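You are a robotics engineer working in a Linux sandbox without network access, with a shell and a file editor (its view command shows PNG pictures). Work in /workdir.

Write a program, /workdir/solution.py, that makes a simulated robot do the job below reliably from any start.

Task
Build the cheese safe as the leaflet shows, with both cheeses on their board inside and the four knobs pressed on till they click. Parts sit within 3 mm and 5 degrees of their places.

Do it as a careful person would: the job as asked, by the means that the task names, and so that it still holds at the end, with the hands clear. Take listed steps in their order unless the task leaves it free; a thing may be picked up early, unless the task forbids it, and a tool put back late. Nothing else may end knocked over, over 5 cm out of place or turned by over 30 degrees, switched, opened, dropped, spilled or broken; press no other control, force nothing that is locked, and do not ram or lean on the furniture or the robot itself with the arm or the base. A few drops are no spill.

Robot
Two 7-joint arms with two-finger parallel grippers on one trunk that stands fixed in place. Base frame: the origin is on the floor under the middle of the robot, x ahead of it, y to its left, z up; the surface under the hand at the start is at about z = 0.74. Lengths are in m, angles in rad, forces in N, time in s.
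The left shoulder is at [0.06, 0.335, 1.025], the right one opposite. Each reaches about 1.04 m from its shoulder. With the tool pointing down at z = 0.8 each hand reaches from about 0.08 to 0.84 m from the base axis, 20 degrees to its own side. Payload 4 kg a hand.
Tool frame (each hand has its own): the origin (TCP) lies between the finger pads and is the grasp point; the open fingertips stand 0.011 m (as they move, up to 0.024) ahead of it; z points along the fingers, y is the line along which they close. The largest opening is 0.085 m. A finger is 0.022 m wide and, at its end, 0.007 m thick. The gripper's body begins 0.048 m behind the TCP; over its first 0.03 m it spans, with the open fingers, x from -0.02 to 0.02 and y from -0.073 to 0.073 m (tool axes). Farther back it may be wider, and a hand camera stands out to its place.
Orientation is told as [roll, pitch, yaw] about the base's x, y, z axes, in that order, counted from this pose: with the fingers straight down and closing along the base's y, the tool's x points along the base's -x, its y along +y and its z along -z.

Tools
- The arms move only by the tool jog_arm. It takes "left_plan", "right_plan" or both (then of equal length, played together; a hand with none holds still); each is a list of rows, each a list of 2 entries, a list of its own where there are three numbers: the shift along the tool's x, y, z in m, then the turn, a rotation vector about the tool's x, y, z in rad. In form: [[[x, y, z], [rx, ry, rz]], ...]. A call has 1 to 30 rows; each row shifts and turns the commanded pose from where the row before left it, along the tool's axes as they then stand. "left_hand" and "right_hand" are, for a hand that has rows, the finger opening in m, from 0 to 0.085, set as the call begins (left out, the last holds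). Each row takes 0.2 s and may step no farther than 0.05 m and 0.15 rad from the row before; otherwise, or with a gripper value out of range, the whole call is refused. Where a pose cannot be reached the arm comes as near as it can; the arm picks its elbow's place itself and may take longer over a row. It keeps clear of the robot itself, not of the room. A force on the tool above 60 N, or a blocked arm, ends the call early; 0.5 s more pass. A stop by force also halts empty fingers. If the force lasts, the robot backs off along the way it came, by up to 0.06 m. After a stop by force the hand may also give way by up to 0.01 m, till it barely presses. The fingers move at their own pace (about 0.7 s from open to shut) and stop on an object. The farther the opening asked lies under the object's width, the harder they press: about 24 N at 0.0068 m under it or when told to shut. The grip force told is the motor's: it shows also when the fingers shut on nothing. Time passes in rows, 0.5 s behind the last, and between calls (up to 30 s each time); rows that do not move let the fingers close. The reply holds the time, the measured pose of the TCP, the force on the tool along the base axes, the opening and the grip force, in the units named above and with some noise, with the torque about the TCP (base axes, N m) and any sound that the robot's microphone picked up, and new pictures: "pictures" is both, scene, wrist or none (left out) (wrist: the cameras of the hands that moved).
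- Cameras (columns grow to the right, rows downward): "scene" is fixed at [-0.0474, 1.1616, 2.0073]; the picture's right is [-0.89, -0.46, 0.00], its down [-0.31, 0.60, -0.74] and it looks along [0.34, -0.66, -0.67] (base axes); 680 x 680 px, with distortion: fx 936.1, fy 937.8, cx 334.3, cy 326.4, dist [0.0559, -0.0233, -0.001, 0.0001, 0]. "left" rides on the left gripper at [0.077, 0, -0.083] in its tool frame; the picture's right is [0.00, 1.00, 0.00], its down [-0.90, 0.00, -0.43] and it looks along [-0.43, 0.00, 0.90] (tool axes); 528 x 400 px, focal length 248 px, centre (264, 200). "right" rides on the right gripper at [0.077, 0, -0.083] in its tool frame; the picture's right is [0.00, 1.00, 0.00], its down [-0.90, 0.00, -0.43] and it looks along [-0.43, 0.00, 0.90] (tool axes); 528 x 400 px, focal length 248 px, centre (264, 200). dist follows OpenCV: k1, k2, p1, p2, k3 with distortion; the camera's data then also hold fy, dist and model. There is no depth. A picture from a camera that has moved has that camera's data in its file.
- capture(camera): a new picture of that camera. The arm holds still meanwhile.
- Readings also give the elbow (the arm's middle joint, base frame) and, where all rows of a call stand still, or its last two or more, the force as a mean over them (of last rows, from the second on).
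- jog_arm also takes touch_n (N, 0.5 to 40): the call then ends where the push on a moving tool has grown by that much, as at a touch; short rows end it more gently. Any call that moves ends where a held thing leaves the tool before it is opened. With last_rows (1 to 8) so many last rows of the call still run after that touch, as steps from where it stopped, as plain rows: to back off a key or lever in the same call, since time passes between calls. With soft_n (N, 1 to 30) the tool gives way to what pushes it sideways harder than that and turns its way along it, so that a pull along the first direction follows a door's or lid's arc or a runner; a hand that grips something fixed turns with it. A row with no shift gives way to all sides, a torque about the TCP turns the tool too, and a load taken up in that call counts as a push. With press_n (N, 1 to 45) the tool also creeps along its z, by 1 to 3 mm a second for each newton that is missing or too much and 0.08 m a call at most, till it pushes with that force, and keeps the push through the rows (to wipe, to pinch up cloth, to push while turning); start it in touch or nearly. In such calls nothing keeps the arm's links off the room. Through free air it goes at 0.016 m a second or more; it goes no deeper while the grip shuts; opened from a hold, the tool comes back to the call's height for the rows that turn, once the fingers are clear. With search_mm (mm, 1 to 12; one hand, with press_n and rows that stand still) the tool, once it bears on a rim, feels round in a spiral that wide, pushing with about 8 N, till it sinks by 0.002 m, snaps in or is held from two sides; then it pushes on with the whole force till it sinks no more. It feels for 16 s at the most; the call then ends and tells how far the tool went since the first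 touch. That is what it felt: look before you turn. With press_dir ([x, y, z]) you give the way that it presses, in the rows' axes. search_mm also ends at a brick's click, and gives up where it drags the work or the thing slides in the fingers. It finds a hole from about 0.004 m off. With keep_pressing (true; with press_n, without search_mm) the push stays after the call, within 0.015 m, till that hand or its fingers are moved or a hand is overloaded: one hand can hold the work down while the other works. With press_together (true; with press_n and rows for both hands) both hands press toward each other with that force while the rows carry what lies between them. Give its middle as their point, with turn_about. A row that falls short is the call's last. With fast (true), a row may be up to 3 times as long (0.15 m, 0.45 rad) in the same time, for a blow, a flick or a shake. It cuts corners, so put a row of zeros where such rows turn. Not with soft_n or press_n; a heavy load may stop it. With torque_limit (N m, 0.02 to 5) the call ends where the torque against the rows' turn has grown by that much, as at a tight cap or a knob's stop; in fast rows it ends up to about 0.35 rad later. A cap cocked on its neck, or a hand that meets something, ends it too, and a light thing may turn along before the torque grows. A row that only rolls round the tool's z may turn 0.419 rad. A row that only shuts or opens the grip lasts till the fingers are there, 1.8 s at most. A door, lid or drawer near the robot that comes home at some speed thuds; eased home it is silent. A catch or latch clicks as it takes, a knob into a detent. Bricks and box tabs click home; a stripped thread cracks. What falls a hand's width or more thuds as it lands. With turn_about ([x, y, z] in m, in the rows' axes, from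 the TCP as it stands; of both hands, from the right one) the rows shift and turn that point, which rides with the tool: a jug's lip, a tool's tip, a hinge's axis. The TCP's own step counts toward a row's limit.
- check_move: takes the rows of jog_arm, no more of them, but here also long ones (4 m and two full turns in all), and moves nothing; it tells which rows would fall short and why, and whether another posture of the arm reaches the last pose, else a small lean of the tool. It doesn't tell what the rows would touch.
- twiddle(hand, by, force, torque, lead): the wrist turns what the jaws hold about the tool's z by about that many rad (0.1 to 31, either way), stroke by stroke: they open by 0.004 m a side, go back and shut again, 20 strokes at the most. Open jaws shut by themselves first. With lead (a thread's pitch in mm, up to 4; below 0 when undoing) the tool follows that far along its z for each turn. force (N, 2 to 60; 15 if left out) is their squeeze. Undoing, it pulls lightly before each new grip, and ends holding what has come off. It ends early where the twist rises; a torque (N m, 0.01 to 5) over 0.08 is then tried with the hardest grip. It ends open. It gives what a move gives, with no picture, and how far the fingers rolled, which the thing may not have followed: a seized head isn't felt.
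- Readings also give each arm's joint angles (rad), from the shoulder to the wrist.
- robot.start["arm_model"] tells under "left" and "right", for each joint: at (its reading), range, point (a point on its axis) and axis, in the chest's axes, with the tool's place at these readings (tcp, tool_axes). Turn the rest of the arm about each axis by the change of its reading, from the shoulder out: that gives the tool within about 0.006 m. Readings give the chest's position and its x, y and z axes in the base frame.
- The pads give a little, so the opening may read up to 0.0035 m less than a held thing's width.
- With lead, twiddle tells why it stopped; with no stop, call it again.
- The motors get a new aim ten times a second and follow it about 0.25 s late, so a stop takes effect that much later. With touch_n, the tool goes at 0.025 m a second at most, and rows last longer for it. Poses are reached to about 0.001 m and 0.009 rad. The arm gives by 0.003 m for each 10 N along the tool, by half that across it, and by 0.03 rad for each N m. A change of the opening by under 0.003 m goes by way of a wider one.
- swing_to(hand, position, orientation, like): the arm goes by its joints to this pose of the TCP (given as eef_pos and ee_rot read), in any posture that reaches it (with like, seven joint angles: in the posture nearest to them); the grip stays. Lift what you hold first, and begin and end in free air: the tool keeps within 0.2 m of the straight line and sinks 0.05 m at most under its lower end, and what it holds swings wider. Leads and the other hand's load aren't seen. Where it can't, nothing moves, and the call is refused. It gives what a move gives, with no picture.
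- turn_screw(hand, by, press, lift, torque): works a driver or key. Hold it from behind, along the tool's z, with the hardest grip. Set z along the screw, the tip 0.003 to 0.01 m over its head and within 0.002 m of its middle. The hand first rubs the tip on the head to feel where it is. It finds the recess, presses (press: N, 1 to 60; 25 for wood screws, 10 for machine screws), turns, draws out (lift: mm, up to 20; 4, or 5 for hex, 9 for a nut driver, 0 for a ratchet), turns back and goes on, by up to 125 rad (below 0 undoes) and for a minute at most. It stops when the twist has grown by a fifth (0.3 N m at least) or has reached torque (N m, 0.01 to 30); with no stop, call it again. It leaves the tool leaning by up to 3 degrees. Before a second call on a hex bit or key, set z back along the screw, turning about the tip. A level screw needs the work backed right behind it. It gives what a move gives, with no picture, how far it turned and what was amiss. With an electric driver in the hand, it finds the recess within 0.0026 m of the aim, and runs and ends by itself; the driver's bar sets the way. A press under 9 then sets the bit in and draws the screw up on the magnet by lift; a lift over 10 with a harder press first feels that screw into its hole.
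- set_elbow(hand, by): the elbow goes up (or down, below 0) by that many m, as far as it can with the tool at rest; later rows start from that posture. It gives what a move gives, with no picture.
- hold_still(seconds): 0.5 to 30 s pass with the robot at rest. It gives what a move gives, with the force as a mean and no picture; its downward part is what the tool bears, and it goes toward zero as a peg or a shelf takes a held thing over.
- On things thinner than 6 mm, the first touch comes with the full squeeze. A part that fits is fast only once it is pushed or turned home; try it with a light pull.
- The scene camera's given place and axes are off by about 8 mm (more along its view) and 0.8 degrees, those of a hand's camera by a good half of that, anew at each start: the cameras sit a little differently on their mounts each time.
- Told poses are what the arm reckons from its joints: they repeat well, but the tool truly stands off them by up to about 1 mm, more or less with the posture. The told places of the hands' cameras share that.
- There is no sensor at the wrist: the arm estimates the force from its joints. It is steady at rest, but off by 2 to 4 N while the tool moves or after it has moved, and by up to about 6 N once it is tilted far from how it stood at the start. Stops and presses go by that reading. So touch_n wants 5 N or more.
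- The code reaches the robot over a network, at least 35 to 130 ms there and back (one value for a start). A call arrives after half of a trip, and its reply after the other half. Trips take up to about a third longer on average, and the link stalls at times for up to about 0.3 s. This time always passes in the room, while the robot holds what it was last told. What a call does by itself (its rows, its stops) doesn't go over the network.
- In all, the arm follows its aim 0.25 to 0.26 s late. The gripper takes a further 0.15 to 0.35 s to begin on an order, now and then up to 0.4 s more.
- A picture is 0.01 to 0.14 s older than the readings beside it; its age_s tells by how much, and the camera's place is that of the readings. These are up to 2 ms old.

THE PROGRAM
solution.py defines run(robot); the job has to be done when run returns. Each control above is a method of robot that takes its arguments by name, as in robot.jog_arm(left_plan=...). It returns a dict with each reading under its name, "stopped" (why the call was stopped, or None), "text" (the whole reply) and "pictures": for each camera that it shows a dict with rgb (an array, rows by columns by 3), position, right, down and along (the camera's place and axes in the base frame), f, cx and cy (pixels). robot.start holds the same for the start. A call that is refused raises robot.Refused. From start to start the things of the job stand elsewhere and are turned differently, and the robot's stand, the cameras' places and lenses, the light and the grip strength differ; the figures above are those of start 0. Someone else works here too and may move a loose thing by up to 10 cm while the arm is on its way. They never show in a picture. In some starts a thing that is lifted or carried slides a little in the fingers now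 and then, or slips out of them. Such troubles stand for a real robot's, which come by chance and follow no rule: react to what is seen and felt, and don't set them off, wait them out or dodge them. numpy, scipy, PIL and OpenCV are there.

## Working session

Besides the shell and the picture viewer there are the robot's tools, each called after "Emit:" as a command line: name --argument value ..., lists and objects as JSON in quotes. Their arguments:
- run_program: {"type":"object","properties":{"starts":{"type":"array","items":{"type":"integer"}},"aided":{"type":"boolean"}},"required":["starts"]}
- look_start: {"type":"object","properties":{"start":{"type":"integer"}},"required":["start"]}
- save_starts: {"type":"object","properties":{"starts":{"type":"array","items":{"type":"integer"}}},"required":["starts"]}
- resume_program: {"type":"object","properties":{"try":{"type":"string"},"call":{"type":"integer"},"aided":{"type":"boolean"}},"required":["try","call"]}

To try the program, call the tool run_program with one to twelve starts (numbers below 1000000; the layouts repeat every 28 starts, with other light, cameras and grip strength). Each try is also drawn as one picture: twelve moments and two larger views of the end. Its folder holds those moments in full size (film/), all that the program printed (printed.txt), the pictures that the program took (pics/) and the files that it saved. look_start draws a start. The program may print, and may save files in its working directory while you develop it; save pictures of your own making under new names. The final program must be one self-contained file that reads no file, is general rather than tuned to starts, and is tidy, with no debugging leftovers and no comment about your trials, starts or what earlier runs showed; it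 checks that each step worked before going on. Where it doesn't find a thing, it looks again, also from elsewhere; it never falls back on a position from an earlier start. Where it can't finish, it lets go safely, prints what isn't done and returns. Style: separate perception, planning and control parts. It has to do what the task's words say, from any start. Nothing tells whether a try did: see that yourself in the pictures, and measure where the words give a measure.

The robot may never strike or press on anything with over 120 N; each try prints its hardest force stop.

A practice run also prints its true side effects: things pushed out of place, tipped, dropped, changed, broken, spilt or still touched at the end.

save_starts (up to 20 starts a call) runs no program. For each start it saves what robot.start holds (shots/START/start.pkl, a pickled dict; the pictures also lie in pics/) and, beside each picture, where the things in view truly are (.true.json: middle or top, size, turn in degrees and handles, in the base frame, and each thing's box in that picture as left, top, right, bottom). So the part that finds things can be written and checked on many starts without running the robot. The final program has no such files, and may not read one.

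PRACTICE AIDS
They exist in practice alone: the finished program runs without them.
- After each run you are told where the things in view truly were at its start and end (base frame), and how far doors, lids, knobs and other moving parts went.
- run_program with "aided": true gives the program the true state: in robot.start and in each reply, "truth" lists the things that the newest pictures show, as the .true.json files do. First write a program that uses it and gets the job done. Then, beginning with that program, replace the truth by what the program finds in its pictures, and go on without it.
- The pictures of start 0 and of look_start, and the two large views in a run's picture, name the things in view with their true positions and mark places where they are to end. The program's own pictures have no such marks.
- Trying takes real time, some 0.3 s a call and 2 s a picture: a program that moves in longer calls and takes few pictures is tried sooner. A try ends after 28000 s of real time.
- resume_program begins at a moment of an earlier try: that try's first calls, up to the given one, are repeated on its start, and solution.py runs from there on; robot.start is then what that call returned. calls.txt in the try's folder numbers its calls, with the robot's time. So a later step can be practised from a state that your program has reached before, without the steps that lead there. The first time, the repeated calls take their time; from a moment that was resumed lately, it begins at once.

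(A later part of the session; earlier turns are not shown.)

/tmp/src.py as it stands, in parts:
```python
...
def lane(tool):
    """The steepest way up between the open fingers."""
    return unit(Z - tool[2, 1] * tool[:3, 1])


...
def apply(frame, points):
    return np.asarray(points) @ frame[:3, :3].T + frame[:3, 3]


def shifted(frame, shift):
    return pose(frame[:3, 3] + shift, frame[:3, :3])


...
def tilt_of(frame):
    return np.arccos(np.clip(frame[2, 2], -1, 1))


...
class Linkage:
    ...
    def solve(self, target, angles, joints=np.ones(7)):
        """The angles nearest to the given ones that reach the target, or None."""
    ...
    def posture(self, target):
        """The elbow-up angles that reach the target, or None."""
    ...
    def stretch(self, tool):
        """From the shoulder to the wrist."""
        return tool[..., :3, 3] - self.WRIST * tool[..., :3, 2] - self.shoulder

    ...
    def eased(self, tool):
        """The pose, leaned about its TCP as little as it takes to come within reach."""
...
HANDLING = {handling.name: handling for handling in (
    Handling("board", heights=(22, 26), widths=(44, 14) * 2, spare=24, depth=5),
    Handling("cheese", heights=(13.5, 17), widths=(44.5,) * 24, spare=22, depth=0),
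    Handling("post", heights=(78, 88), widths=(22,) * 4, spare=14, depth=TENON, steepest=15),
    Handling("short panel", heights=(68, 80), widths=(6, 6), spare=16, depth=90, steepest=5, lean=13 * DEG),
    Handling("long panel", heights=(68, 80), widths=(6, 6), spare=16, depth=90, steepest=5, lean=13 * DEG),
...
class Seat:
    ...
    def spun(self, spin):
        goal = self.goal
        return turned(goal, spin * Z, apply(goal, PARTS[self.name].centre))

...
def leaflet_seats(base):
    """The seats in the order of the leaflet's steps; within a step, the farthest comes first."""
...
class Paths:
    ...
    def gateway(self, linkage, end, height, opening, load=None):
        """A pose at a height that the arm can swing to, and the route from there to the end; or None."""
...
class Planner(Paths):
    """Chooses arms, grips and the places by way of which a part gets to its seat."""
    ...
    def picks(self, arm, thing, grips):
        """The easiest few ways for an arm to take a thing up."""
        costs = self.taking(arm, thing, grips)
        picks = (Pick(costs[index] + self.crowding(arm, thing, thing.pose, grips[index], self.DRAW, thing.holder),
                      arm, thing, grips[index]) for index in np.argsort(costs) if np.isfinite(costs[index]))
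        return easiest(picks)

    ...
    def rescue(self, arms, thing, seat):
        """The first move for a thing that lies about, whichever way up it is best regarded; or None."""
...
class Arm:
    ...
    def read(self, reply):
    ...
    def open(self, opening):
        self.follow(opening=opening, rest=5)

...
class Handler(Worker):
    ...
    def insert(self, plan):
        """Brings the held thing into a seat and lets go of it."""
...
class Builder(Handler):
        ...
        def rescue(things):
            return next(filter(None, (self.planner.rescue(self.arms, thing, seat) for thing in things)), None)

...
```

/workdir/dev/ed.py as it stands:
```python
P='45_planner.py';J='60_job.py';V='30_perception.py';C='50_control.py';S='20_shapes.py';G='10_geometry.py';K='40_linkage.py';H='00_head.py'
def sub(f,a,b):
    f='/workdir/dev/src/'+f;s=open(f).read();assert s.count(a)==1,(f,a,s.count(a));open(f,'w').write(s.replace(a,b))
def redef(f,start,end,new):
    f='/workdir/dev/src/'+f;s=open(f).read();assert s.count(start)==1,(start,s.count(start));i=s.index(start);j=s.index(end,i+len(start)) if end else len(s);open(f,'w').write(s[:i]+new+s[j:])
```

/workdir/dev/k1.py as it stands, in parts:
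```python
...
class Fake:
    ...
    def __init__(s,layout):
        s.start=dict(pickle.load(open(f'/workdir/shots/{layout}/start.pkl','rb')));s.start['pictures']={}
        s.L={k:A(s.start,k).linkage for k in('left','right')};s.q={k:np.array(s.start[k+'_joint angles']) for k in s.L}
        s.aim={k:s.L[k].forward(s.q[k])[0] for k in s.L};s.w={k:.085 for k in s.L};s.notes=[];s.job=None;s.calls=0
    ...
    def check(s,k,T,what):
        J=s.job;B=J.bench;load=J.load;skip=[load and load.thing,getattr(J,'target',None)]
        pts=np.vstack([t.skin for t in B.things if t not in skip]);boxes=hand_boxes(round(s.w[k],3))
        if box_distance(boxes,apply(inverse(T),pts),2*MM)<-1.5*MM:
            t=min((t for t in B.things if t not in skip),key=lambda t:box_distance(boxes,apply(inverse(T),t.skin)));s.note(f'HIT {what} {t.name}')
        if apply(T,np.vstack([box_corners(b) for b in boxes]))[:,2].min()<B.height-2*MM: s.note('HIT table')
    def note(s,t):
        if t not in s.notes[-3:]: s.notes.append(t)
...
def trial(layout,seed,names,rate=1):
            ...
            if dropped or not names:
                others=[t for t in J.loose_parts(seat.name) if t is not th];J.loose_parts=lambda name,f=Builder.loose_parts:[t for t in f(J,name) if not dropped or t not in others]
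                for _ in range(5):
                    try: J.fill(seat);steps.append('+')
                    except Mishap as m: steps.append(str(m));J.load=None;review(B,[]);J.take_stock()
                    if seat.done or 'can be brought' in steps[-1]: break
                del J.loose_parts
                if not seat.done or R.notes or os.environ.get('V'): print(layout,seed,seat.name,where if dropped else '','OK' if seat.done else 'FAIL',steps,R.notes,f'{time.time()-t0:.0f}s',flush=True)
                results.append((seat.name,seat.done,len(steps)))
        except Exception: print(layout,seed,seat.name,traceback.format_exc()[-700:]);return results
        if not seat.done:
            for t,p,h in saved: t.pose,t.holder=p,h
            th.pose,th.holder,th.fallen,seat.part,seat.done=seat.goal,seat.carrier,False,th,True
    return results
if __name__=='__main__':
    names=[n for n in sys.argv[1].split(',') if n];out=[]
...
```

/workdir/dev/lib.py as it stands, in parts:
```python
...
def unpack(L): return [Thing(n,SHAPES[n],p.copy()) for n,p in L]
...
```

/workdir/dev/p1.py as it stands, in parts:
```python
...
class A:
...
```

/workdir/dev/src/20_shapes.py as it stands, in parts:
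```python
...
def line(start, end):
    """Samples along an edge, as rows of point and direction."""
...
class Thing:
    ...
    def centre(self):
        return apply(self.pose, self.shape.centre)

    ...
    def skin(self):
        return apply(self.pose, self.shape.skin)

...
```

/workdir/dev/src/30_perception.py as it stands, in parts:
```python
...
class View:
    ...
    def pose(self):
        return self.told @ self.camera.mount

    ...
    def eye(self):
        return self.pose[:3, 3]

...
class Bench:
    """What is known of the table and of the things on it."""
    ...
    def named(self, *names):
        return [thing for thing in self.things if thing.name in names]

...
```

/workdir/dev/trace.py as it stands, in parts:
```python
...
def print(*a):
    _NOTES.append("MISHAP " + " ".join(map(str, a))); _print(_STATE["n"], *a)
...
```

```bash
cd /workdir/dev; export OMP_NUM_THREADS=1; ALL="board,cheese,post,short panel,long panel,roof,knob"; (timeout 560 python k1.py "$ALL" 1 0 2 4 6 8 10 > /tmp/a.txt 2>&1 & timeout 560 python k1.py "$ALL" 1 1 3 5 7 9 11 > /tmp/b.txt 2>&1; wait); cat /tmp/a.txt /tmp/b.txt | cut -c1-260
```

```text
0 100 cheese  in <genexpr>
    return next(filter(None, (self.planner.rescue(self.arms, thing, seat) for thing in things)), None)
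                              ~~~~~~~~~~~~~~~~~~~^^^^^^^^^^^^^^^^^^^^^^^^
  File "/tmp/src.py", line 1594, in rescue
    if plan := self.first_move(arms, thing, seat):
               ~~~~~~~~~~~~~~~^^^^^^^^^^^^^^^^^^^
  File "/tmp/src.py", line 1581, in first_move
    for attitude, rest in [(np.eye(4), 0)] * (relays > 0 and not racked) + [(thing.pose, 1)] * (relays > 1 and thing.fallen):
                                                                           ~~~~~~~~~~~~~~~~~~^~~~~~~~~~~~~~~~~~~~~~~~~~~~~~~
TypeError: can't multiply sequence by non-int of type 'numpy.bool'

2 102 cheese  in <genexpr>
    return next(filter(None, (self.planner.rescue(self.arms, thing, seat) for thing in things)), None)
                              ~~~~~~~~~~~~~~~~~~~^^^^^^^^^^^^^^^^^^^^^^^^
  File "/tmp/src.py", line 1594, in rescue
    if plan := self.first_move(arms, thing, seat):
               ~~~~~~~~~~~~~~~^^^^^^^^^^^^^^^^^^^
  File "/tmp/src.py", line 1581, in first_move
    for attitude, rest in [(np.eye(4), 0)] * (relays > 0 and not racked) + [(thing.pose, 1)] * (relays > 1 and thing.fallen):
                                                                           ~~~~~~~~~~~~~~~~~~^~~~~~~~~~~~~~~~~~~~~~~~~~~~~~~
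TypeError: can't multiply sequence by non-int of type 'numpy.bool'

4 104 post [0.54 0.28] yaw 89 t90 FAIL ['no post can be brought to its place'] [] 2s
4 104 short panel [0.64 0.03] yaw 14 t90 OK ['+'] ['HIT table'] 2s
4 104 short panel [ 0.47 -0.17] yaw -72 t90 OK ['+'] ['HIT table'] 2s
4 104 long panel [ 0.43 -0.21] yaw -164 t90 OK ['+'] ['HIT table'] 2s
4 104 long panel [ 0.68 -0.03] yaw -124 t90 OK ['+'] ['HIT table'] 2s
4 104 knob  in <genexpr>
    return next(filter(None, (self.planner.rescue(self.arms, thing, seat) for thing in things)), None)
                              ~~~~~~~~~~~~~~~~~~~^^^^^^^^^^^^^^^^^^^^^^^^
  File "/tmp/src.py", line 1594, in rescue
    if plan := self.first_move(arms, thing, seat):
               ~~~~~~~~~~~~~~~^^^^^^^^^^^^^^^^^^^
  File "/tmp/src.py", line 1581, in first_move
    for attitude, rest in [(np.eye(4), 0)] * (relays > 0 and not racked) + [(thing.pose, 1)] * (relays > 1 and thing.fallen):
                                                                           ~~~~~~~~~~~~~~~~~~^~~~~~~~~~~~~~~~~~~~~~~~~~~~~~~
TypeError: can't multiply sequence by non-int of type 'numpy.bool'

6 106 cheese [ 0.77 -0.34] yaw -21 t90 FAIL ['no cheese can be brought to its place'] [] 6s
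6 106 short panel [0.64 0.01] yaw -19 t90 OK ['+'] ['HIT table'] 1s
6 106 short panel [ 0.76 -0.19] yaw -36 t90 OK ['+'] ['HIT table'] 1s
6 106 long panel [ 0.81 -0.16] yaw -153 t90 OK ['+'] ['HIT table'] 1s
6 106 long panel [ 0.39 -0.13] yaw 53 t90 OK ['+'] ['HIT table'] 1s
6 106 knob [ 0.69 -0.19] yaw 0 t0 FAIL ['no knob can be brought to its place'] [] 11s
6 106 knob [0.79 0.12] yaw -92 t83 FAIL ['no knob can be brought to its place'] [] 1s
8 108 cheese [ 0.76 -0.34] yaw -53 t90 FAIL ['no cheese can be brought to its place'] [] 8s
8 108 post [0.82 0.04] yaw -57 t90 FAIL ['no post can be brought to its place'] [] 0s
8 108 post [ 0.56 -0.05] yaw -82 t90 FAIL ['no post can be brought to its place'] [] 3s
8 108 short panel [ 0.52 -0.15] yaw 70 t90 OK ['+'] ['HIT table'] 1s
8 108 short panel [ 0.51 -0.27] yaw -165 t90 OK ['+'] ['HIT table'] 1s
8 108 long panel  in <genexpr>
    return next(filter(None, (self.planner.rescue(self.arms, thing, seat) for thing in things)), None)
                              ~~~~~~~~~~~~~~~~~~~^^^^^^^^^^^^^^^^^^^^^^^^
  File "/tmp/src.py", line 1594, in rescue
    if plan := self.first_move(arms, thing, seat):
               ~~~~~~~~~~~~~~~^^^^^^^^^^^^^^^^^^^
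  File "/tmp/src.py", line 1581, in first_move
    for attitude, rest in [(np.eye(4), 0)] * (relays > 0 and not racked) + [(thing.pose, 1)] * (relays > 1 and thing.fallen):
                                                                           ~~~~~~~~~~~~~~~~~~^~~~~~~~~~~~~~~~~~~~~~~~~~~~~~~
TypeError: can't multiply sequence by non-int of type 'numpy.bool'

10 110 cheese  in <genexpr>
    return next(filter(None, (self.planner.rescue(self.arms, thing, seat) for thing in things)), None)
                              ~~~~~~~~~~~~~~~~~~~^^^^^^^^^^^^^^^^^^^^^^^^
  File "/tmp/src.py", line 1594, in rescue
    if plan := self.first_move(arms, thing, seat):
               ~~~~~~~~~~~~~~~^^^^^^^^^^^^^^^^^^^
  File "/tmp/src.py", line 1581, in first_move
    for attitude, rest in [(np.eye(4), 0)] * (relays > 0 and not racked) + [(thing.pose, 1)] * (relays > 1 and thing.fallen):
                                                                           ~~~~~~~~~~~~~~~~~~^~~~~~~~~~~~~~~~~~~~~~~~~~~~~~~
TypeError: can't multiply sequence by non-int of type 'numpy.bool'

board 6 / 6 steps [0 6]
cheese 6 / 8 steps [0 6]
post 9 / 12 steps [0 9]
short panel 6 / 6 steps [0 6]
long panel 4 / 4 steps [0 4]
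roof 2 / 2 steps [0 2]
knob 2 / 4 steps [0 2]
1 101 post [ 0.73 -0.07] yaw 115 t90 FAIL ['no post can be brought to its place'] [] 1s
1 101 post [ 0.54 -0.02] yaw -175 t90 FAIL ['no post can be brought to its place'] [] 1s
1 101 short panel [ 0.58 -0.4 ] yaw 4 t90 OK ['+'] ['HIT table'] 2s
1 101 short panel [ 0.58 -0.36] yaw -146 t90 OK ['+'] ['HIT table'] 1s
1 101 long panel [ 0.58 -0.37] yaw 6 t90 OK ['+'] ['HIT table'] 1s
1 101 long panel [ 0.8  -0.16] yaw 5 t90 OK ['+'] ['HIT table'] 1s
1 101 knob  in <genexpr>
    return next(filter(None, (self.planner.rescue(self.arms, thing, seat) for thing in things)), None)
                              ~~~~~~~~~~~~~~~~~~~^^^^^^^^^^^^^^^^^^^^^^^^
  File "/tmp/src.py", line 1594, in rescue
    if plan := self.first_move(arms, thing, seat):
               ~~~~~~~~~~~~~~~^^^^^^^^^^^^^^^^^^^
  File "/tmp/src.py", line 1581, in first_move
    for attitude, rest in [(np.eye(4), 0)] * (relays > 0 and not racked) + [(thing.pose, 1)] * (relays > 1 and thing.fallen):
                                                                           ~~~~~~~~~~~~~~~~~~^~~~~~~~~~~~~~~~~~~~~~~~~~~~~~~
TypeError: can't multiply sequence by non-int of type 'numpy.bool'

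3 103 post [0.55 0.06] yaw -70 t90 FAIL ['no post can be brought to its place'] [] 2s
3 103 short panel [ 0.47 -0.34] yaw 7 t90 OK ['+'] ['HIT table'] 1s
3 103 short panel [ 0.75 -0.23] yaw 172 t90 OK ['+'] ['HIT table'] 1s
3 103 long panel [ 0.78 -0.13] yaw -10 t90 OK ['+'] ['HIT table'] 2s
3 103 long panel [ 0.8 -0.3] yaw 97 t90 OK ['+'] ['HIT table'] 1s
3 103 knob [ 0.58 -0.01] yaw -129 t83 FAIL ['no knob can be brought to its place'] [] 2s
3 103 knob  in <genexpr>
    return next(filter(None, (self.planner.rescue(self.arms, thing, seat) for thing in things)), None)
                              ~~~~~~~~~~~~~~~~~~~^^^^^^^^^^^^^^^^^^^^^^^^
  File "/tmp/src.py", line 1594, in rescue
    if plan := self.first_move(arms, thing, seat):
               ~~~~~~~~~~~~~~~^^^^^^^^^^^^^^^^^^^
  File "/tmp/src.py", line 1581, in first_move
    for attitude, rest in [(np.eye(4), 0)] * (relays > 0 and not racked) + [(thing.pose, 1)] * (relays > 1 and thing.fallen):
                                                                           ~~~~~~~~~~~~~~~~~~^~~~~~~~~~~~~~~~~~~~~~~~~~~~~~~
TypeError: can't multiply sequence by non-int of type 'numpy.bool'

5 105 short panel [ 0.43 -0.34] yaw -53 t90 OK ['+'] ['HIT table'] 1s
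5 105 short panel [ 0.38 -0.32] yaw -150 t90 OK ['+'] ['HIT table'] 1s
5 105 long panel [ 0.78 -0.29] yaw -121 t90 OK ['+'] ['HIT table'] 1s
5 105 long panel [ 0.7  -0.46] yaw -66 t90 OK ['+'] ['HIT table'] 1s
5 105 knob  in <genexpr>
    return next(filter(None, (self.planner.rescue(self.arms, thing, seat) for thing in things)), None)
                              ~~~~~~~~~~~~~~~~~~~^^^^^^^^^^^^^^^^^^^^^^^^
  File "/tmp/src.py", line 1594, in rescue
    if plan := self.first_move(arms, thing, seat):
               ~~~~~~~~~~~~~~~^^^^^^^^^^^^^^^^^^^
  File "/tmp/src.py", line 1581, in first_move
    for attitude, rest in [(np.eye(4), 0)] * (relays > 0 and not racked) + [(thing.pose, 1)] * (relays > 1 and thing.fallen):
                                                                           ~~~~~~~~~~~~~~~~~~^~~~~~~~~~~~~~~~~~~~~~~~~~~~~~~
TypeError: can't multiply sequence by non-int of type 'numpy.bool'

7 107 post [ 0.53 -0.14] yaw 66 t90 FAIL ['no post can be brought to its place'] [] 0s
7 107 short panel [ 0.52 -0.34] yaw -130 t90 OK ['+'] ['HIT table'] 1s
7 107 short panel [ 0.47 -0.38] yaw 31 t90 OK ['+'] ['HIT table'] 2s
7 107 long panel  in <genexpr>
    return next(filter(None, (self.planner.rescue(self.arms, thing, seat) for thing in things)), None)
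                              ~~~~~~~~~~~~~~~~~~~^^^^^^^^^^^^^^^^^^^^^^^^
  File "/tmp/src.py", line 1594, in rescue
    if plan := self.first_move(arms, thing, seat):
               ~~~~~~~~~~~~~~~^^^^^^^^^^^^^^^^^^^
  File "/tmp/src.py", line 1581, in first_move
    for attitude, rest in [(np.eye(4), 0)] * (relays > 0 and not racked) + [(thing.pose, 1)] * (relays > 1 and thing.fallen):
                                                                           ~~~~~~~~~~~~~~~~~~^~~~~~~~~~~~~~~~~~~~~~~~~~~~~~~
TypeError: can't multiply sequence by non-int of type 'numpy.bool'

9 109 cheese  in <genexpr>
    return next(filter(None, (self.planner.rescue(self.arms, thing, seat) for thing in things)), None)
                              ~~~~~~~~~~~~~~~~~~~^^^^^^^^^^^^^^^^^^^^^^^^
  File "/tmp/src.py", line 1594, in rescue
    if plan := self.first_move(arms, thing, seat):
               ~~~~~~~~~~~~~~~^^^^^^^^^^^^^^^^^^^
  File "/tmp/src.py", line 1581, in first_move
    for attitude, rest in [(np.eye(4), 0)] * (relays > 0 and not racked) + [(thing.pose, 1)] * (relays > 1 and thing.fallen):
                                                                           ~~~~~~~~~~~~~~~~~~^~~~~~~~~~~~~~~~~~~~~~~~~~~~~~~
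TypeError: can't multiply sequence by non-int of type 'numpy.bool'

11 111 cheese  in <genexpr>
    return next(filter(None, (self.planner.rescue(self.arms, thing, seat) for thing in things)), None)
                              ~~~~~~~~~~~~~~~~~~~^^^^^^^^^^^^^^^^^^^^^^^^
  File "/tmp/src.py", line 1594, in rescue
    if plan := self.first_move(arms, thing, seat):
               ~~~~~~~~~~~~~~~^^^^^^^^^^^^^^^^^^^
  File "/tmp/src.py", line 1581, in first_move
    for attitude, rest in [(np.eye(4), 0)] * (relays > 0 and not racked) + [(thing.pose, 1)] * (relays > 1 and thing.fallen):
                                                                           ~~~~~~~~~~~~~~~~~~^~~~~~~~~~~~~~~~~~~~~~~~~~~~~~~
TypeError: can't multiply sequence by non-int of type 'numpy.bool'

board 6 / 6 steps [0 6]
cheese 9 / 9 steps [0 9]
post 12 / 16 steps [ 0 12]
short panel 8 / 8 steps [0 8]
long panel 6 / 6 steps [0 6]
roof 3 / 3 steps [0 3]
knob 2 / 3 steps [0 2]
```

```bash
cd /workdir/dev; cat > e1.py <<'EOF'
from ed import *
redef(P,"        for attitude, rest in [(np.eye(4), 0)] *","            for spare in self.table_seats",'''        stages = [(np.eye(4), 0)] if relays > 0 and not racked else []
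        for attitude, rest in stages + ([(thing.pose, 1)] if relays > 1 and thing.fallen else []):
''')
EOF
python e1.py; python - <<'EOF'
s=open('/workdir/dev/k1.py').read()
s=s.replace("s.note('HIT table')","s.note('HIT table') if 'panel' not in getattr(J,'target').name else 0")
s=s.replace("                results.append((seat.name","                if not seat.done and dropped: pickle.dump((layout,keep,[t.holder and B.things.index(t.holder) for t in B.things],B.things.index(th),J.seats.index(seat),B.outline),open(f'/tmp/fail/{layout}_{seed}_{J.seats.index(seat)}.pkl','wb'))\n                results.append((seat.name")
open('/workdir/dev/k1.py','w').write(s)
EOF
mkdir -p /tmp/fail; cat > k2.py <<'EOF'
# top views of the saved failures, and a retry of their planning
from p1 import *
def load(f):
    layout,keep,hold,i,k,outline=pickle.load(open(f,'rb'));B=Bench();B.outline=outline;B.things=unpack(keep)
    for t,h in zip(B.things,hold): t.holder=None if h is None else B.things[h]
    th=B.things[i];th.holder=None;th.fallen=bool(tilt_of(th.pose)>.2);seats=leaflet_seats(B.named('base')[0])
    st=pickle.load(open(f'/workdir/shots/{layout}/start.pkl','rb'));return B,th,min(seats,key=lambda s:0) if 0 else seats[k],[A(st,'left'),A(st,'right')]
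def top(B,th,label,half=.16,px=240):
    im=np.full((px,px,3),235,np.uint8);uv=lambda p:np.c_[(th.centre[1]-p[:,1])/half+1,(th.centre[0]-p[:,0])/half+1]*px/2
    cv2.polylines(im,[uv(B.outline).astype(np.int32)],True,(200,0,0))
    for t in sorted(B.things,key=lambda t:t.skin[:,2].max()):
        for _,c in t.shape.clouds:
            p=apply(t.pose,c);g=int(np.clip(190-(p[:,2].max()-.74)*1100,0,255));cv2.fillConvexPoly(im,cv2.convexHull(uv(p).astype(np.int32)),(255,0,0) if t is th else (g,g,g))
    a=uv(np.array([th.centre,th.centre+.03*th.pose[:3,2]])).astype(int);cv2.line(im,tuple(a[0]),tuple(a[1]),(0,0,255),1)
    cv2.putText(im,label,(2,12),0,.4,(0,100,0));return cv2.copyMakeBorder(im,1,1,1,1,0)
if __name__=='__main__':
    ims=[]
    for f in sorted(glob.glob('/tmp/fail/*.pkl')):
        B,th,seat,arms=load(f);P=Planner(B);t0=time.time();plan=P.rescue(arms,th,seat);name=os.path.basename(f)[:-4]
        if plan is None:
            n=[len(P.picks(a,th,HANDLING[th.name].rescues)) for a in arms];ims.append(top(B,th,f'{name} {th.centre[:2].round(2)} {n}'))
    print(len(ims),'of',len(glob.glob('/tmp/fail/*.pkl')),'left')
    ims=ims[:24];ims+=[ims[0]*0]*(-len(ims)%6);cv2.imwrite('a.png',np.vstack([np.hstack(ims[i:i+6]) for i in range(0,len(ims),6)])[...,::-1])
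EOF
export OMP_NUM_THREADS=1; ALL="board,cheese,post,short panel,long panel,roof,knob"; (timeout 500 python k1.py "$ALL" 1 0 2 4 6 8 10 12 > /tmp/a.txt 2>&1 & timeout 500 python k1.py "$ALL" 1 1 3 5 7 9 11 13 > /tmp/b.txt 2>&1; wait); cat /tmp/a.txt /tmp/b.txt | grep -v "can be brought" | cut -c1-260
```

```text
0 100 short panel [ 0.47 -0.32] yaw 12 t90 OK ['+'] ['SHORT'] 1s
4 104 knob [0.42 0.36] yaw -108 t83 FAIL ['the knob needs a closer look', 'there is no way for the left arm', 'there is no way for the left arm', 'there is no way for the left arm', 'there is no way for the left arm'] [] 17s
8 108 long panel [ 0.83 -0.39] yaw -14 t90 OK ["the long panel can't be put in", '+'] ['HIT jog long panel'] 2s
10 110 knob [ 0.72 -0.02] yaw 80 t83 FAIL ["the knob can't be put in", "the knob can't be put in", "the knob can't be put in", "the knob can't be put in", "the knob can't be put in"] ['there is no way for the left arm; trying again'] 20s
board 7 / 7 steps [0 7]
cheese 12 / 14 steps [0 7 3 2]
post 23 / 28 steps [ 0 23]
short panel 14 / 14 steps [ 0 14]
long panel 14 / 14 steps [ 0 12  2]
roof 7 / 7 steps [0 7]
knob 17 / 28 steps [ 0 10  6  1]
9 109 long panel [ 0.78 -0.24] yaw -10 t90 OK ['+'] ['HIT jog long panel'] 1s
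9 109 knob [0.6  0.15] yaw -17 t83 FAIL ['there is no way for the left arm', 'there is no way for the left arm', 'there is no way for the left arm', 'there is no way for the left arm', 'there is no way for the left arm'] [] 18s
13 113 short panel [ 0.49 -0.36] yaw -39 t90 OK ['+'] ['SHORT'] 1s
board 7 / 7 steps [0 7]
cheese 14 / 14 steps [ 0 11  3]
post 20 / 28 steps [ 0 20]
short panel 14 / 14 steps [ 0 13  1]
long panel 13 / 14 steps [ 0 13]
roof 7 / 7 steps [0 7]
knob 20 / 28 steps [ 0  9 10  1]
```

```bash
cd /workdir/dev; export OMP_NUM_THREADS=1; ls /tmp/fail | wc -l; time python k2.py
```

```text
35
32 of 35 left
real	1m8.936s
user	1m8.687s
sys	0m0.124s
```

View /workdir/dev/a.png

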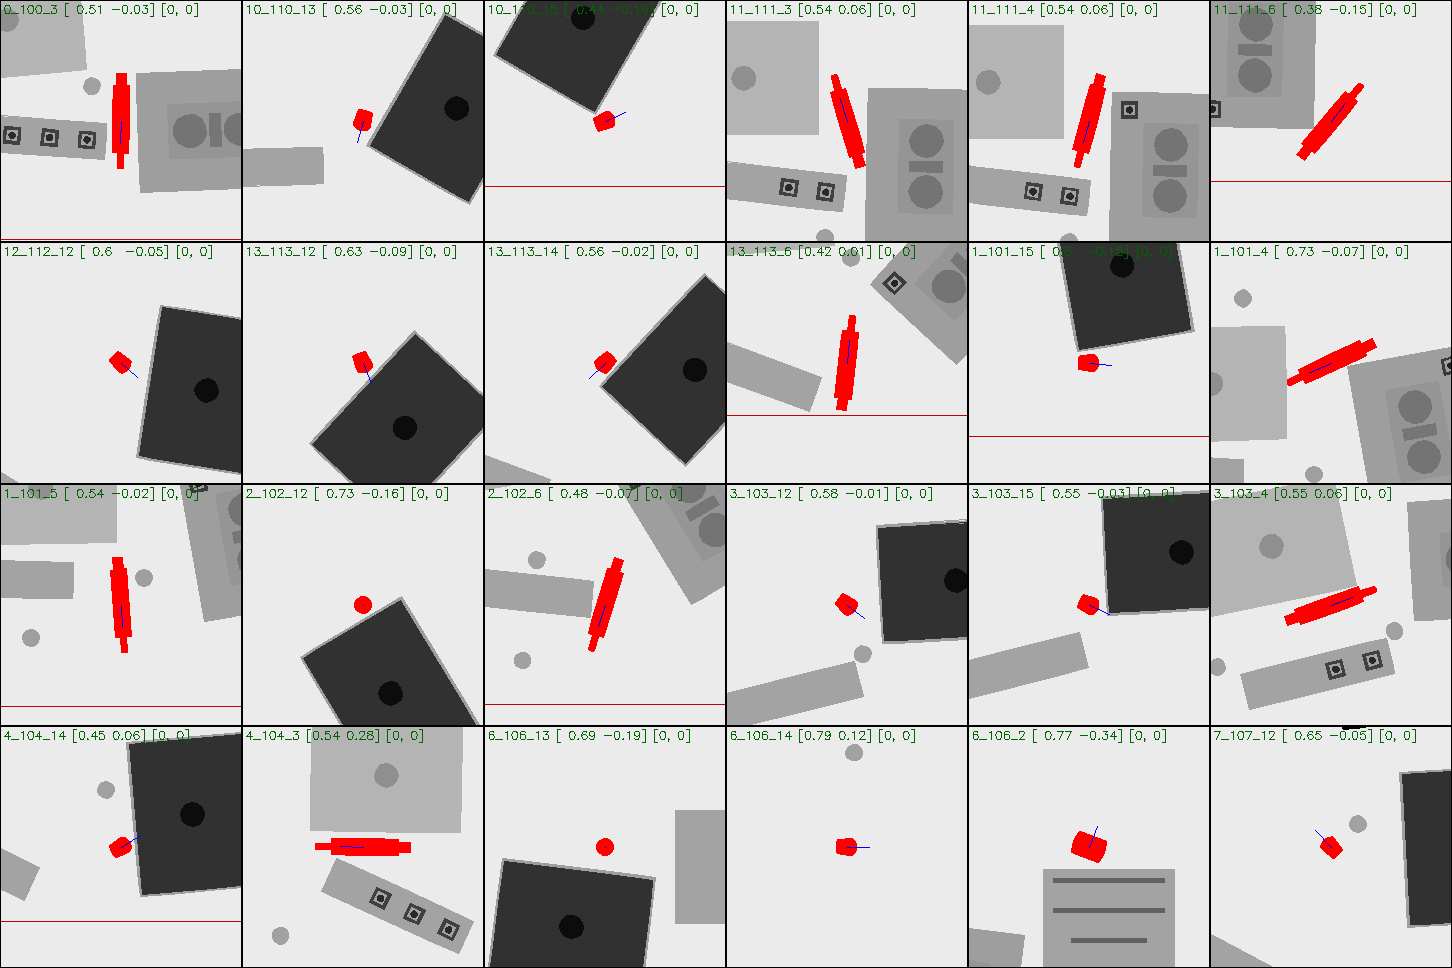

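```bash
cd /workdir/dev; export OMP_NUM_THREADS=1; ls /tmp/fail | grep "^4_\|^9_\|^10_"; cat > /tmp/t.py <<'EOF'
import sys; sys.path.insert(0,'/workdir/dev')
from k2 import *
np.set_printoptions(precision=2,suppress=True,linewidth=200)
def trace(L,path,q):
    for i,t in enumerate(path):
        n=L.solve(t,q)
        if n is None or np.any((n<L.low+.015)|(n>L.high-.015)): print('   fails at',i,len(path),t[:3,3],n,np.linalg.norm(L.stretch(t)));return
        q=n
    print('   ok')
for f in sorted(glob.glob('/tmp/fail/[49]_*.pkl')+glob.glob('/tmp/fail/10_*.pkl')):
    B,th,seat,arms=load(f);P=Planner(B);plan=P.rescue(arms,th,seat)
    if not plan: continue
    L=plan.arm.linkage;print(f,plan.arm.side,plan.cost,L.low,L.high)
    L.follows=lambda path,q:trace(L,path,q)
    for end in (th.pose@plan.grip.tool,plan.seat.spun(plan.spin)@plan.grip.tool):
        end=shifted(end,.04*lane(end));print(end[:3,3],end[:3,2],end[:3,0],L.posture(L.eased(end)));P.gateway(L,end,.99,.045)
EOF
python /tmp/t.py
```

```text
10_110_12.pkl
10_110_13.pkl
10_110_15.pkl
4_104_12.pkl
4_104_14.pkl
4_104_3.pkl
9_109_14.pkl
9_109_15.pkl
/tmp/fail/10_110_12.pkl left 1.5479850241197735 [-3.05 -2.2  -3.05  0.03 -3.05 -2.04 -3.05] [3.05 2.2  3.05 2.53 3.05 2.04 3.05]
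[ 0.72 -0.01  0.81] [-0.07 -0.38 -0.92] [ 0.16  0.91 -0.39] [ 0.31  1.33  0.    0.36 -0.4   1.42 -1.65]
   ok
   fails at 10 55 [ 0.72 -0.01  0.99] [ 0.72  0.84  0.49  0.9  -0.3   1.03 -3.06] 0.6675284124740928
   ok
   fails at 11 55 [ 0.65 -0.01  0.99] [ 0.84  0.69  0.53  1.19 -0.34  0.94 -3.14] 0.6154505372581167
   ok
   fails at 36 52 [ 0.72 -0.01  0.99] [ 0.42  0.9  -0.24  0.72  0.28  1.19  3.12] 0.6898480641505422
   ok
   fails at 34 49 [ 0.7  -0.01  0.99] [ 0.33  0.83 -0.39  0.9   0.32  1.08  3.13] 0.6634597595157271
   ok
   fails at 29 46 [ 0.72 -0.01  0.99] [ 0.46  1.04 -0.21  0.37  0.24  1.49  3.14] 0.7235614252703104
   ok
   fails at 28 44 [ 0.7  -0.01  0.99] [ 0.4   0.87 -0.29  0.77  0.28  1.22  3.12] 0.682292812109762
   fails at 16 34 [ 0.72 -0.01  0.99] [ 0.4   1.05 -0.23  0.35  0.12  1.5   3.06] 0.7244891831349607
   ok
   ok
   fails at 17 34 [ 0.68 -0.01  0.99] [ 0.42  0.89 -0.26  0.7   0.22  1.32  3.07] 0.6919206141068468
[ 0.42 -0.03  0.8 ] [ 0.61 -0.61 -0.5 ] [ 0.35 -0.35  0.87] None
   fails at 7 11 [ 0.42 -0.03  0.92] [ 0.78  0.55  0.    2.53  0.01 -0.98 -0.  ] 0.24581223585137185
   fails at 17 55 [ 0.42 -0.03  0.99] [ 1.19  1.16  0.36  0.58 -2.68 -2.17  0.95] 0.710877530855253
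   fails at 9 16 [ 0.42 -0.03  0.99] [ 0.78  0.25  0.08  2.44 -2.92  0.59  3.05] 0.2750874110417369
   fails at 13 52 [ 0.42 -0.03  0.99] [ 0.45  1.08 -0.09  0.66 -0.57  2.11  2.69] 0.6976827584475176
   fails at 20 26 [ 0.42 -0.03  0.99] [ 0.92  0.26  0.17  2.46 -3.07  0.62  3.06] 0.2698244621438819
   fails at 8 48 [ 0.42 -0.03  0.99] [ 0.48  0.84 -0.11  0.95 -0.39  1.79  3.05] 0.6572639306369048
   fails at 20 26 [ 0.42 -0.03  0.99] [ 0.95  0.26  0.2   2.46 -3.06  0.62  3.04] 0.2698244621438819
   fails at 8 48 [ 0.34 -0.03  0.99] [ 0.55  0.67 -0.09  1.29 -0.43  1.61  3.07] 0.5932438532649875
/tmp/fail/4_104_12.pkl left 2.8442161535882913 [-3.05 -2.2  -3.05  0.03 -3.05 -2.04 -3.05] [3.05 2.2  3.05 2.53 3.05 2.04 3.05]
[0.42 0.36 0.81] [-0.09 -0.28 -0.96] [-0.3  -0.91  0.29] [-0.31  0.6   0.    1.98 -0.35  0.76  2.47]
   ok
   fails at 41 55 [0.42 0.36 0.99] [ 0.11  0.4   0.34  1.6  -0.13  1.46 -3.11] 0.5223720989038849
   ok
   fails at 37 55 [0.39 0.36 0.99] [-0.41  0.39 -0.54  1.67  0.24  1.44 -3.05] 0.49796037544180655
   ok
   fails at 34 49 [0.42 0.36 0.99] [ 0.09  0.39  0.26  1.6  -0.07  1.44 -3.1 ] 0.5205875706517827
   ok
   fails at 31 49 [0.39 0.36 0.99] [-0.42  0.37 -0.55  1.7   0.25  1.41 -3.12] 0.4905497493331764
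   ok
   fails at 27 42 [0.42 0.36 0.99] [ 0.13  0.37  0.3   1.63 -0.07  1.41 -3.12] 0.5131344545364467
   ok
   fails at 24 42 [0.38 0.36 0.99] [-0.27  0.29 -0.32  1.76  0.18  1.34 -3.05] 0.4761430040326376
   ok
   fails at 17 33 [0.42 0.36 0.99] [ 0.12  0.32  0.29  1.69 -0.08  1.34 -3.04] 0.4990930828852532
   ok
   fails at 17 33 [0.38 0.36 0.99] [-0.06  0.24  0.06  1.79 -0.01  1.3  -3.11] 0.4684928290615464
[0.59 0.14 0.81] [ 0.28 -0.09 -0.96] [ 0.91 -0.3   0.29] [ 0.35  0.69  0.    1.76  0.03  0.39 -0.06]
   ok
   fails at 26 55 [0.59 0.14 0.99] [ 0.19  0.98 -0.66  0.62  0.52  1.94  3.08] 0.7030454562704281
   ok
   fails at 27 55 [0.54 0.14 0.99] [ 0.16  0.85 -0.67  0.91  0.48  1.8   3.11] 0.6628955579243018
   ok
   fails at 18 49 [0.59 0.14 0.99] [ 0.51  0.9   0.46  0.71 -0.27  1.85 -3.08] 0.6963858245180232
   ok
   fails at 18 49 [0.53 0.14 0.99] [ 0.61  0.74  0.46  1.04 -0.22  1.69 -3.09] 0.646996994482879
   ok
   fails at 10 42 [0.59 0.14 0.99] [ 0.5   0.78  0.26  0.9  -0.07  1.63 -3.1 ] 0.6688983256571939
   ok
   fails at 9 42 [0.51 0.14 0.99] [ 0.59  0.58  0.24  1.26 -0.01  1.45 -3.06] 0.6025336612765878
/tmp/fail/9_109_14.pkl left 1.4920000917122287 [-3.05 -2.2  -3.05  0.03 -3.05 -2.04 -3.05] [3.05 2.2  3.05 2.53 3.05 2.04 3.05]
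[0.6  0.15 0.81] [-0.37  0.12 -0.92] [ 0.88 -0.27 -0.39] [ 0.32  1.2   0.    0.64 -0.01  1.7  -0.02]
   fails at 5 12 [0.59 0.15 0.99] [ 0.33  1.07  0.02  0.36 -0.03  2.12 -0.02] 0.725467554263146
   fails at 27 55 [0.56 0.15 0.99] [-0.36  0.5  -0.93  1.7   0.47  0.76  3.05] 0.4868268193583366
   fails at 7 15 [0.58 0.15 0.99] [ 0.38  1.01  0.15  0.48 -0.08  2.04  0.21] 0.716697244862383
   fails at 20 49 [0.55 0.15 0.99] [-0.11  0.4  -0.64  1.71  0.39  0.77  3.05] 0.48573460986745703
   fails at 13 23 [0.6  0.15 0.99] [ 0.41  1.04  0.25  0.39 -0.1   2.05  0.47] 0.7235692487837951
   fails at 13 43 [0.6  0.15 0.99] [ 0.11  0.53 -0.4   1.41  0.34  1.01  3.16] 0.5635043736301384
   fails at 15 23 [0.59 0.15 0.99] [ 0.41  1.04  0.33  0.41 -0.21  2.07  0.27] 0.7223839821442035
   fails at 13 43 [0.54 0.15 0.99] [ 0.14  0.39 -0.38  1.62  0.3   0.93  3.11] 0.5114033234315621
[0.41 0.   0.8 ] [ 0.84 -0.22 -0.5 ] [ 0.48 -0.13  0.87] None
   fails at 8 11 [0.41 0.   0.88] [ 1.19  0.7  -0.03  2.43  2.18  1.05 -3.12] 0.27876622486811264
   fails at 13 55 [0.41 0.   0.99] [ 1.15  1.05  0.19  0.81  0.55  2.07 -2.32] 0.682716263294578
   fails at 9 12 [0.41 0.   0.88] [ 1.27  0.7   0.08  2.43  2.21  1.   -3.17] 0.27876622486811264
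   fails at 13 55 [0.34 0.   0.99] [ 1.29  0.97  0.26  1.01  0.42  2.03 -2.44] 0.6526261773234004
   ok
   fails at 18 52 [0.41 0.   0.99] [ 0.38  1.09 -0.31  0.67  2.78 -2.14 -0.48] 0.6963258014275843
   fails at 13 26 [0.41 0.   0.99] [ 1.17  0.13  0.46  2.35 -2.86  0.16  3.08] 0.3081523593395623
   fails at 14 48 [0.41 0.   0.99] [ 0.47  0.91 -0.16  0.84 -0.26  1.96  3.07] 0.6745735559696311
   fails at 12 26 [0.37 0.   0.99] [ 1.3   0.06  0.51  2.39 -3.04  0.11  3.31] 0.29338524286379536
   fails at 13 48 [0.35 0.   0.99] [ 0.53  0.7  -0.05  1.24 -0.39  1.73  3.07] 0.6040305930258176
   fails at 29 39 [0.41 0.   0.99] [ 1.32  0.16  0.54  2.42 -3.33  0.33  3.17] 0.28587168913368516
   fails at 5 39 [0.41 0.   0.99] [ 0.68  0.58 -0.1   1.26  0.05  1.46  3.1 ] 0.5991581154542379
   fails at 28 39 [0.4  0.   0.99] [ 1.16  0.12  0.41  2.42 -3.08  0.28  3.04] 0.2838422760222449
   fails at 6 39 [0.33 0.   0.99] [ 0.8   0.47 -0.1   1.45  0.03  1.41  3.07] 0.5572823792126744
```

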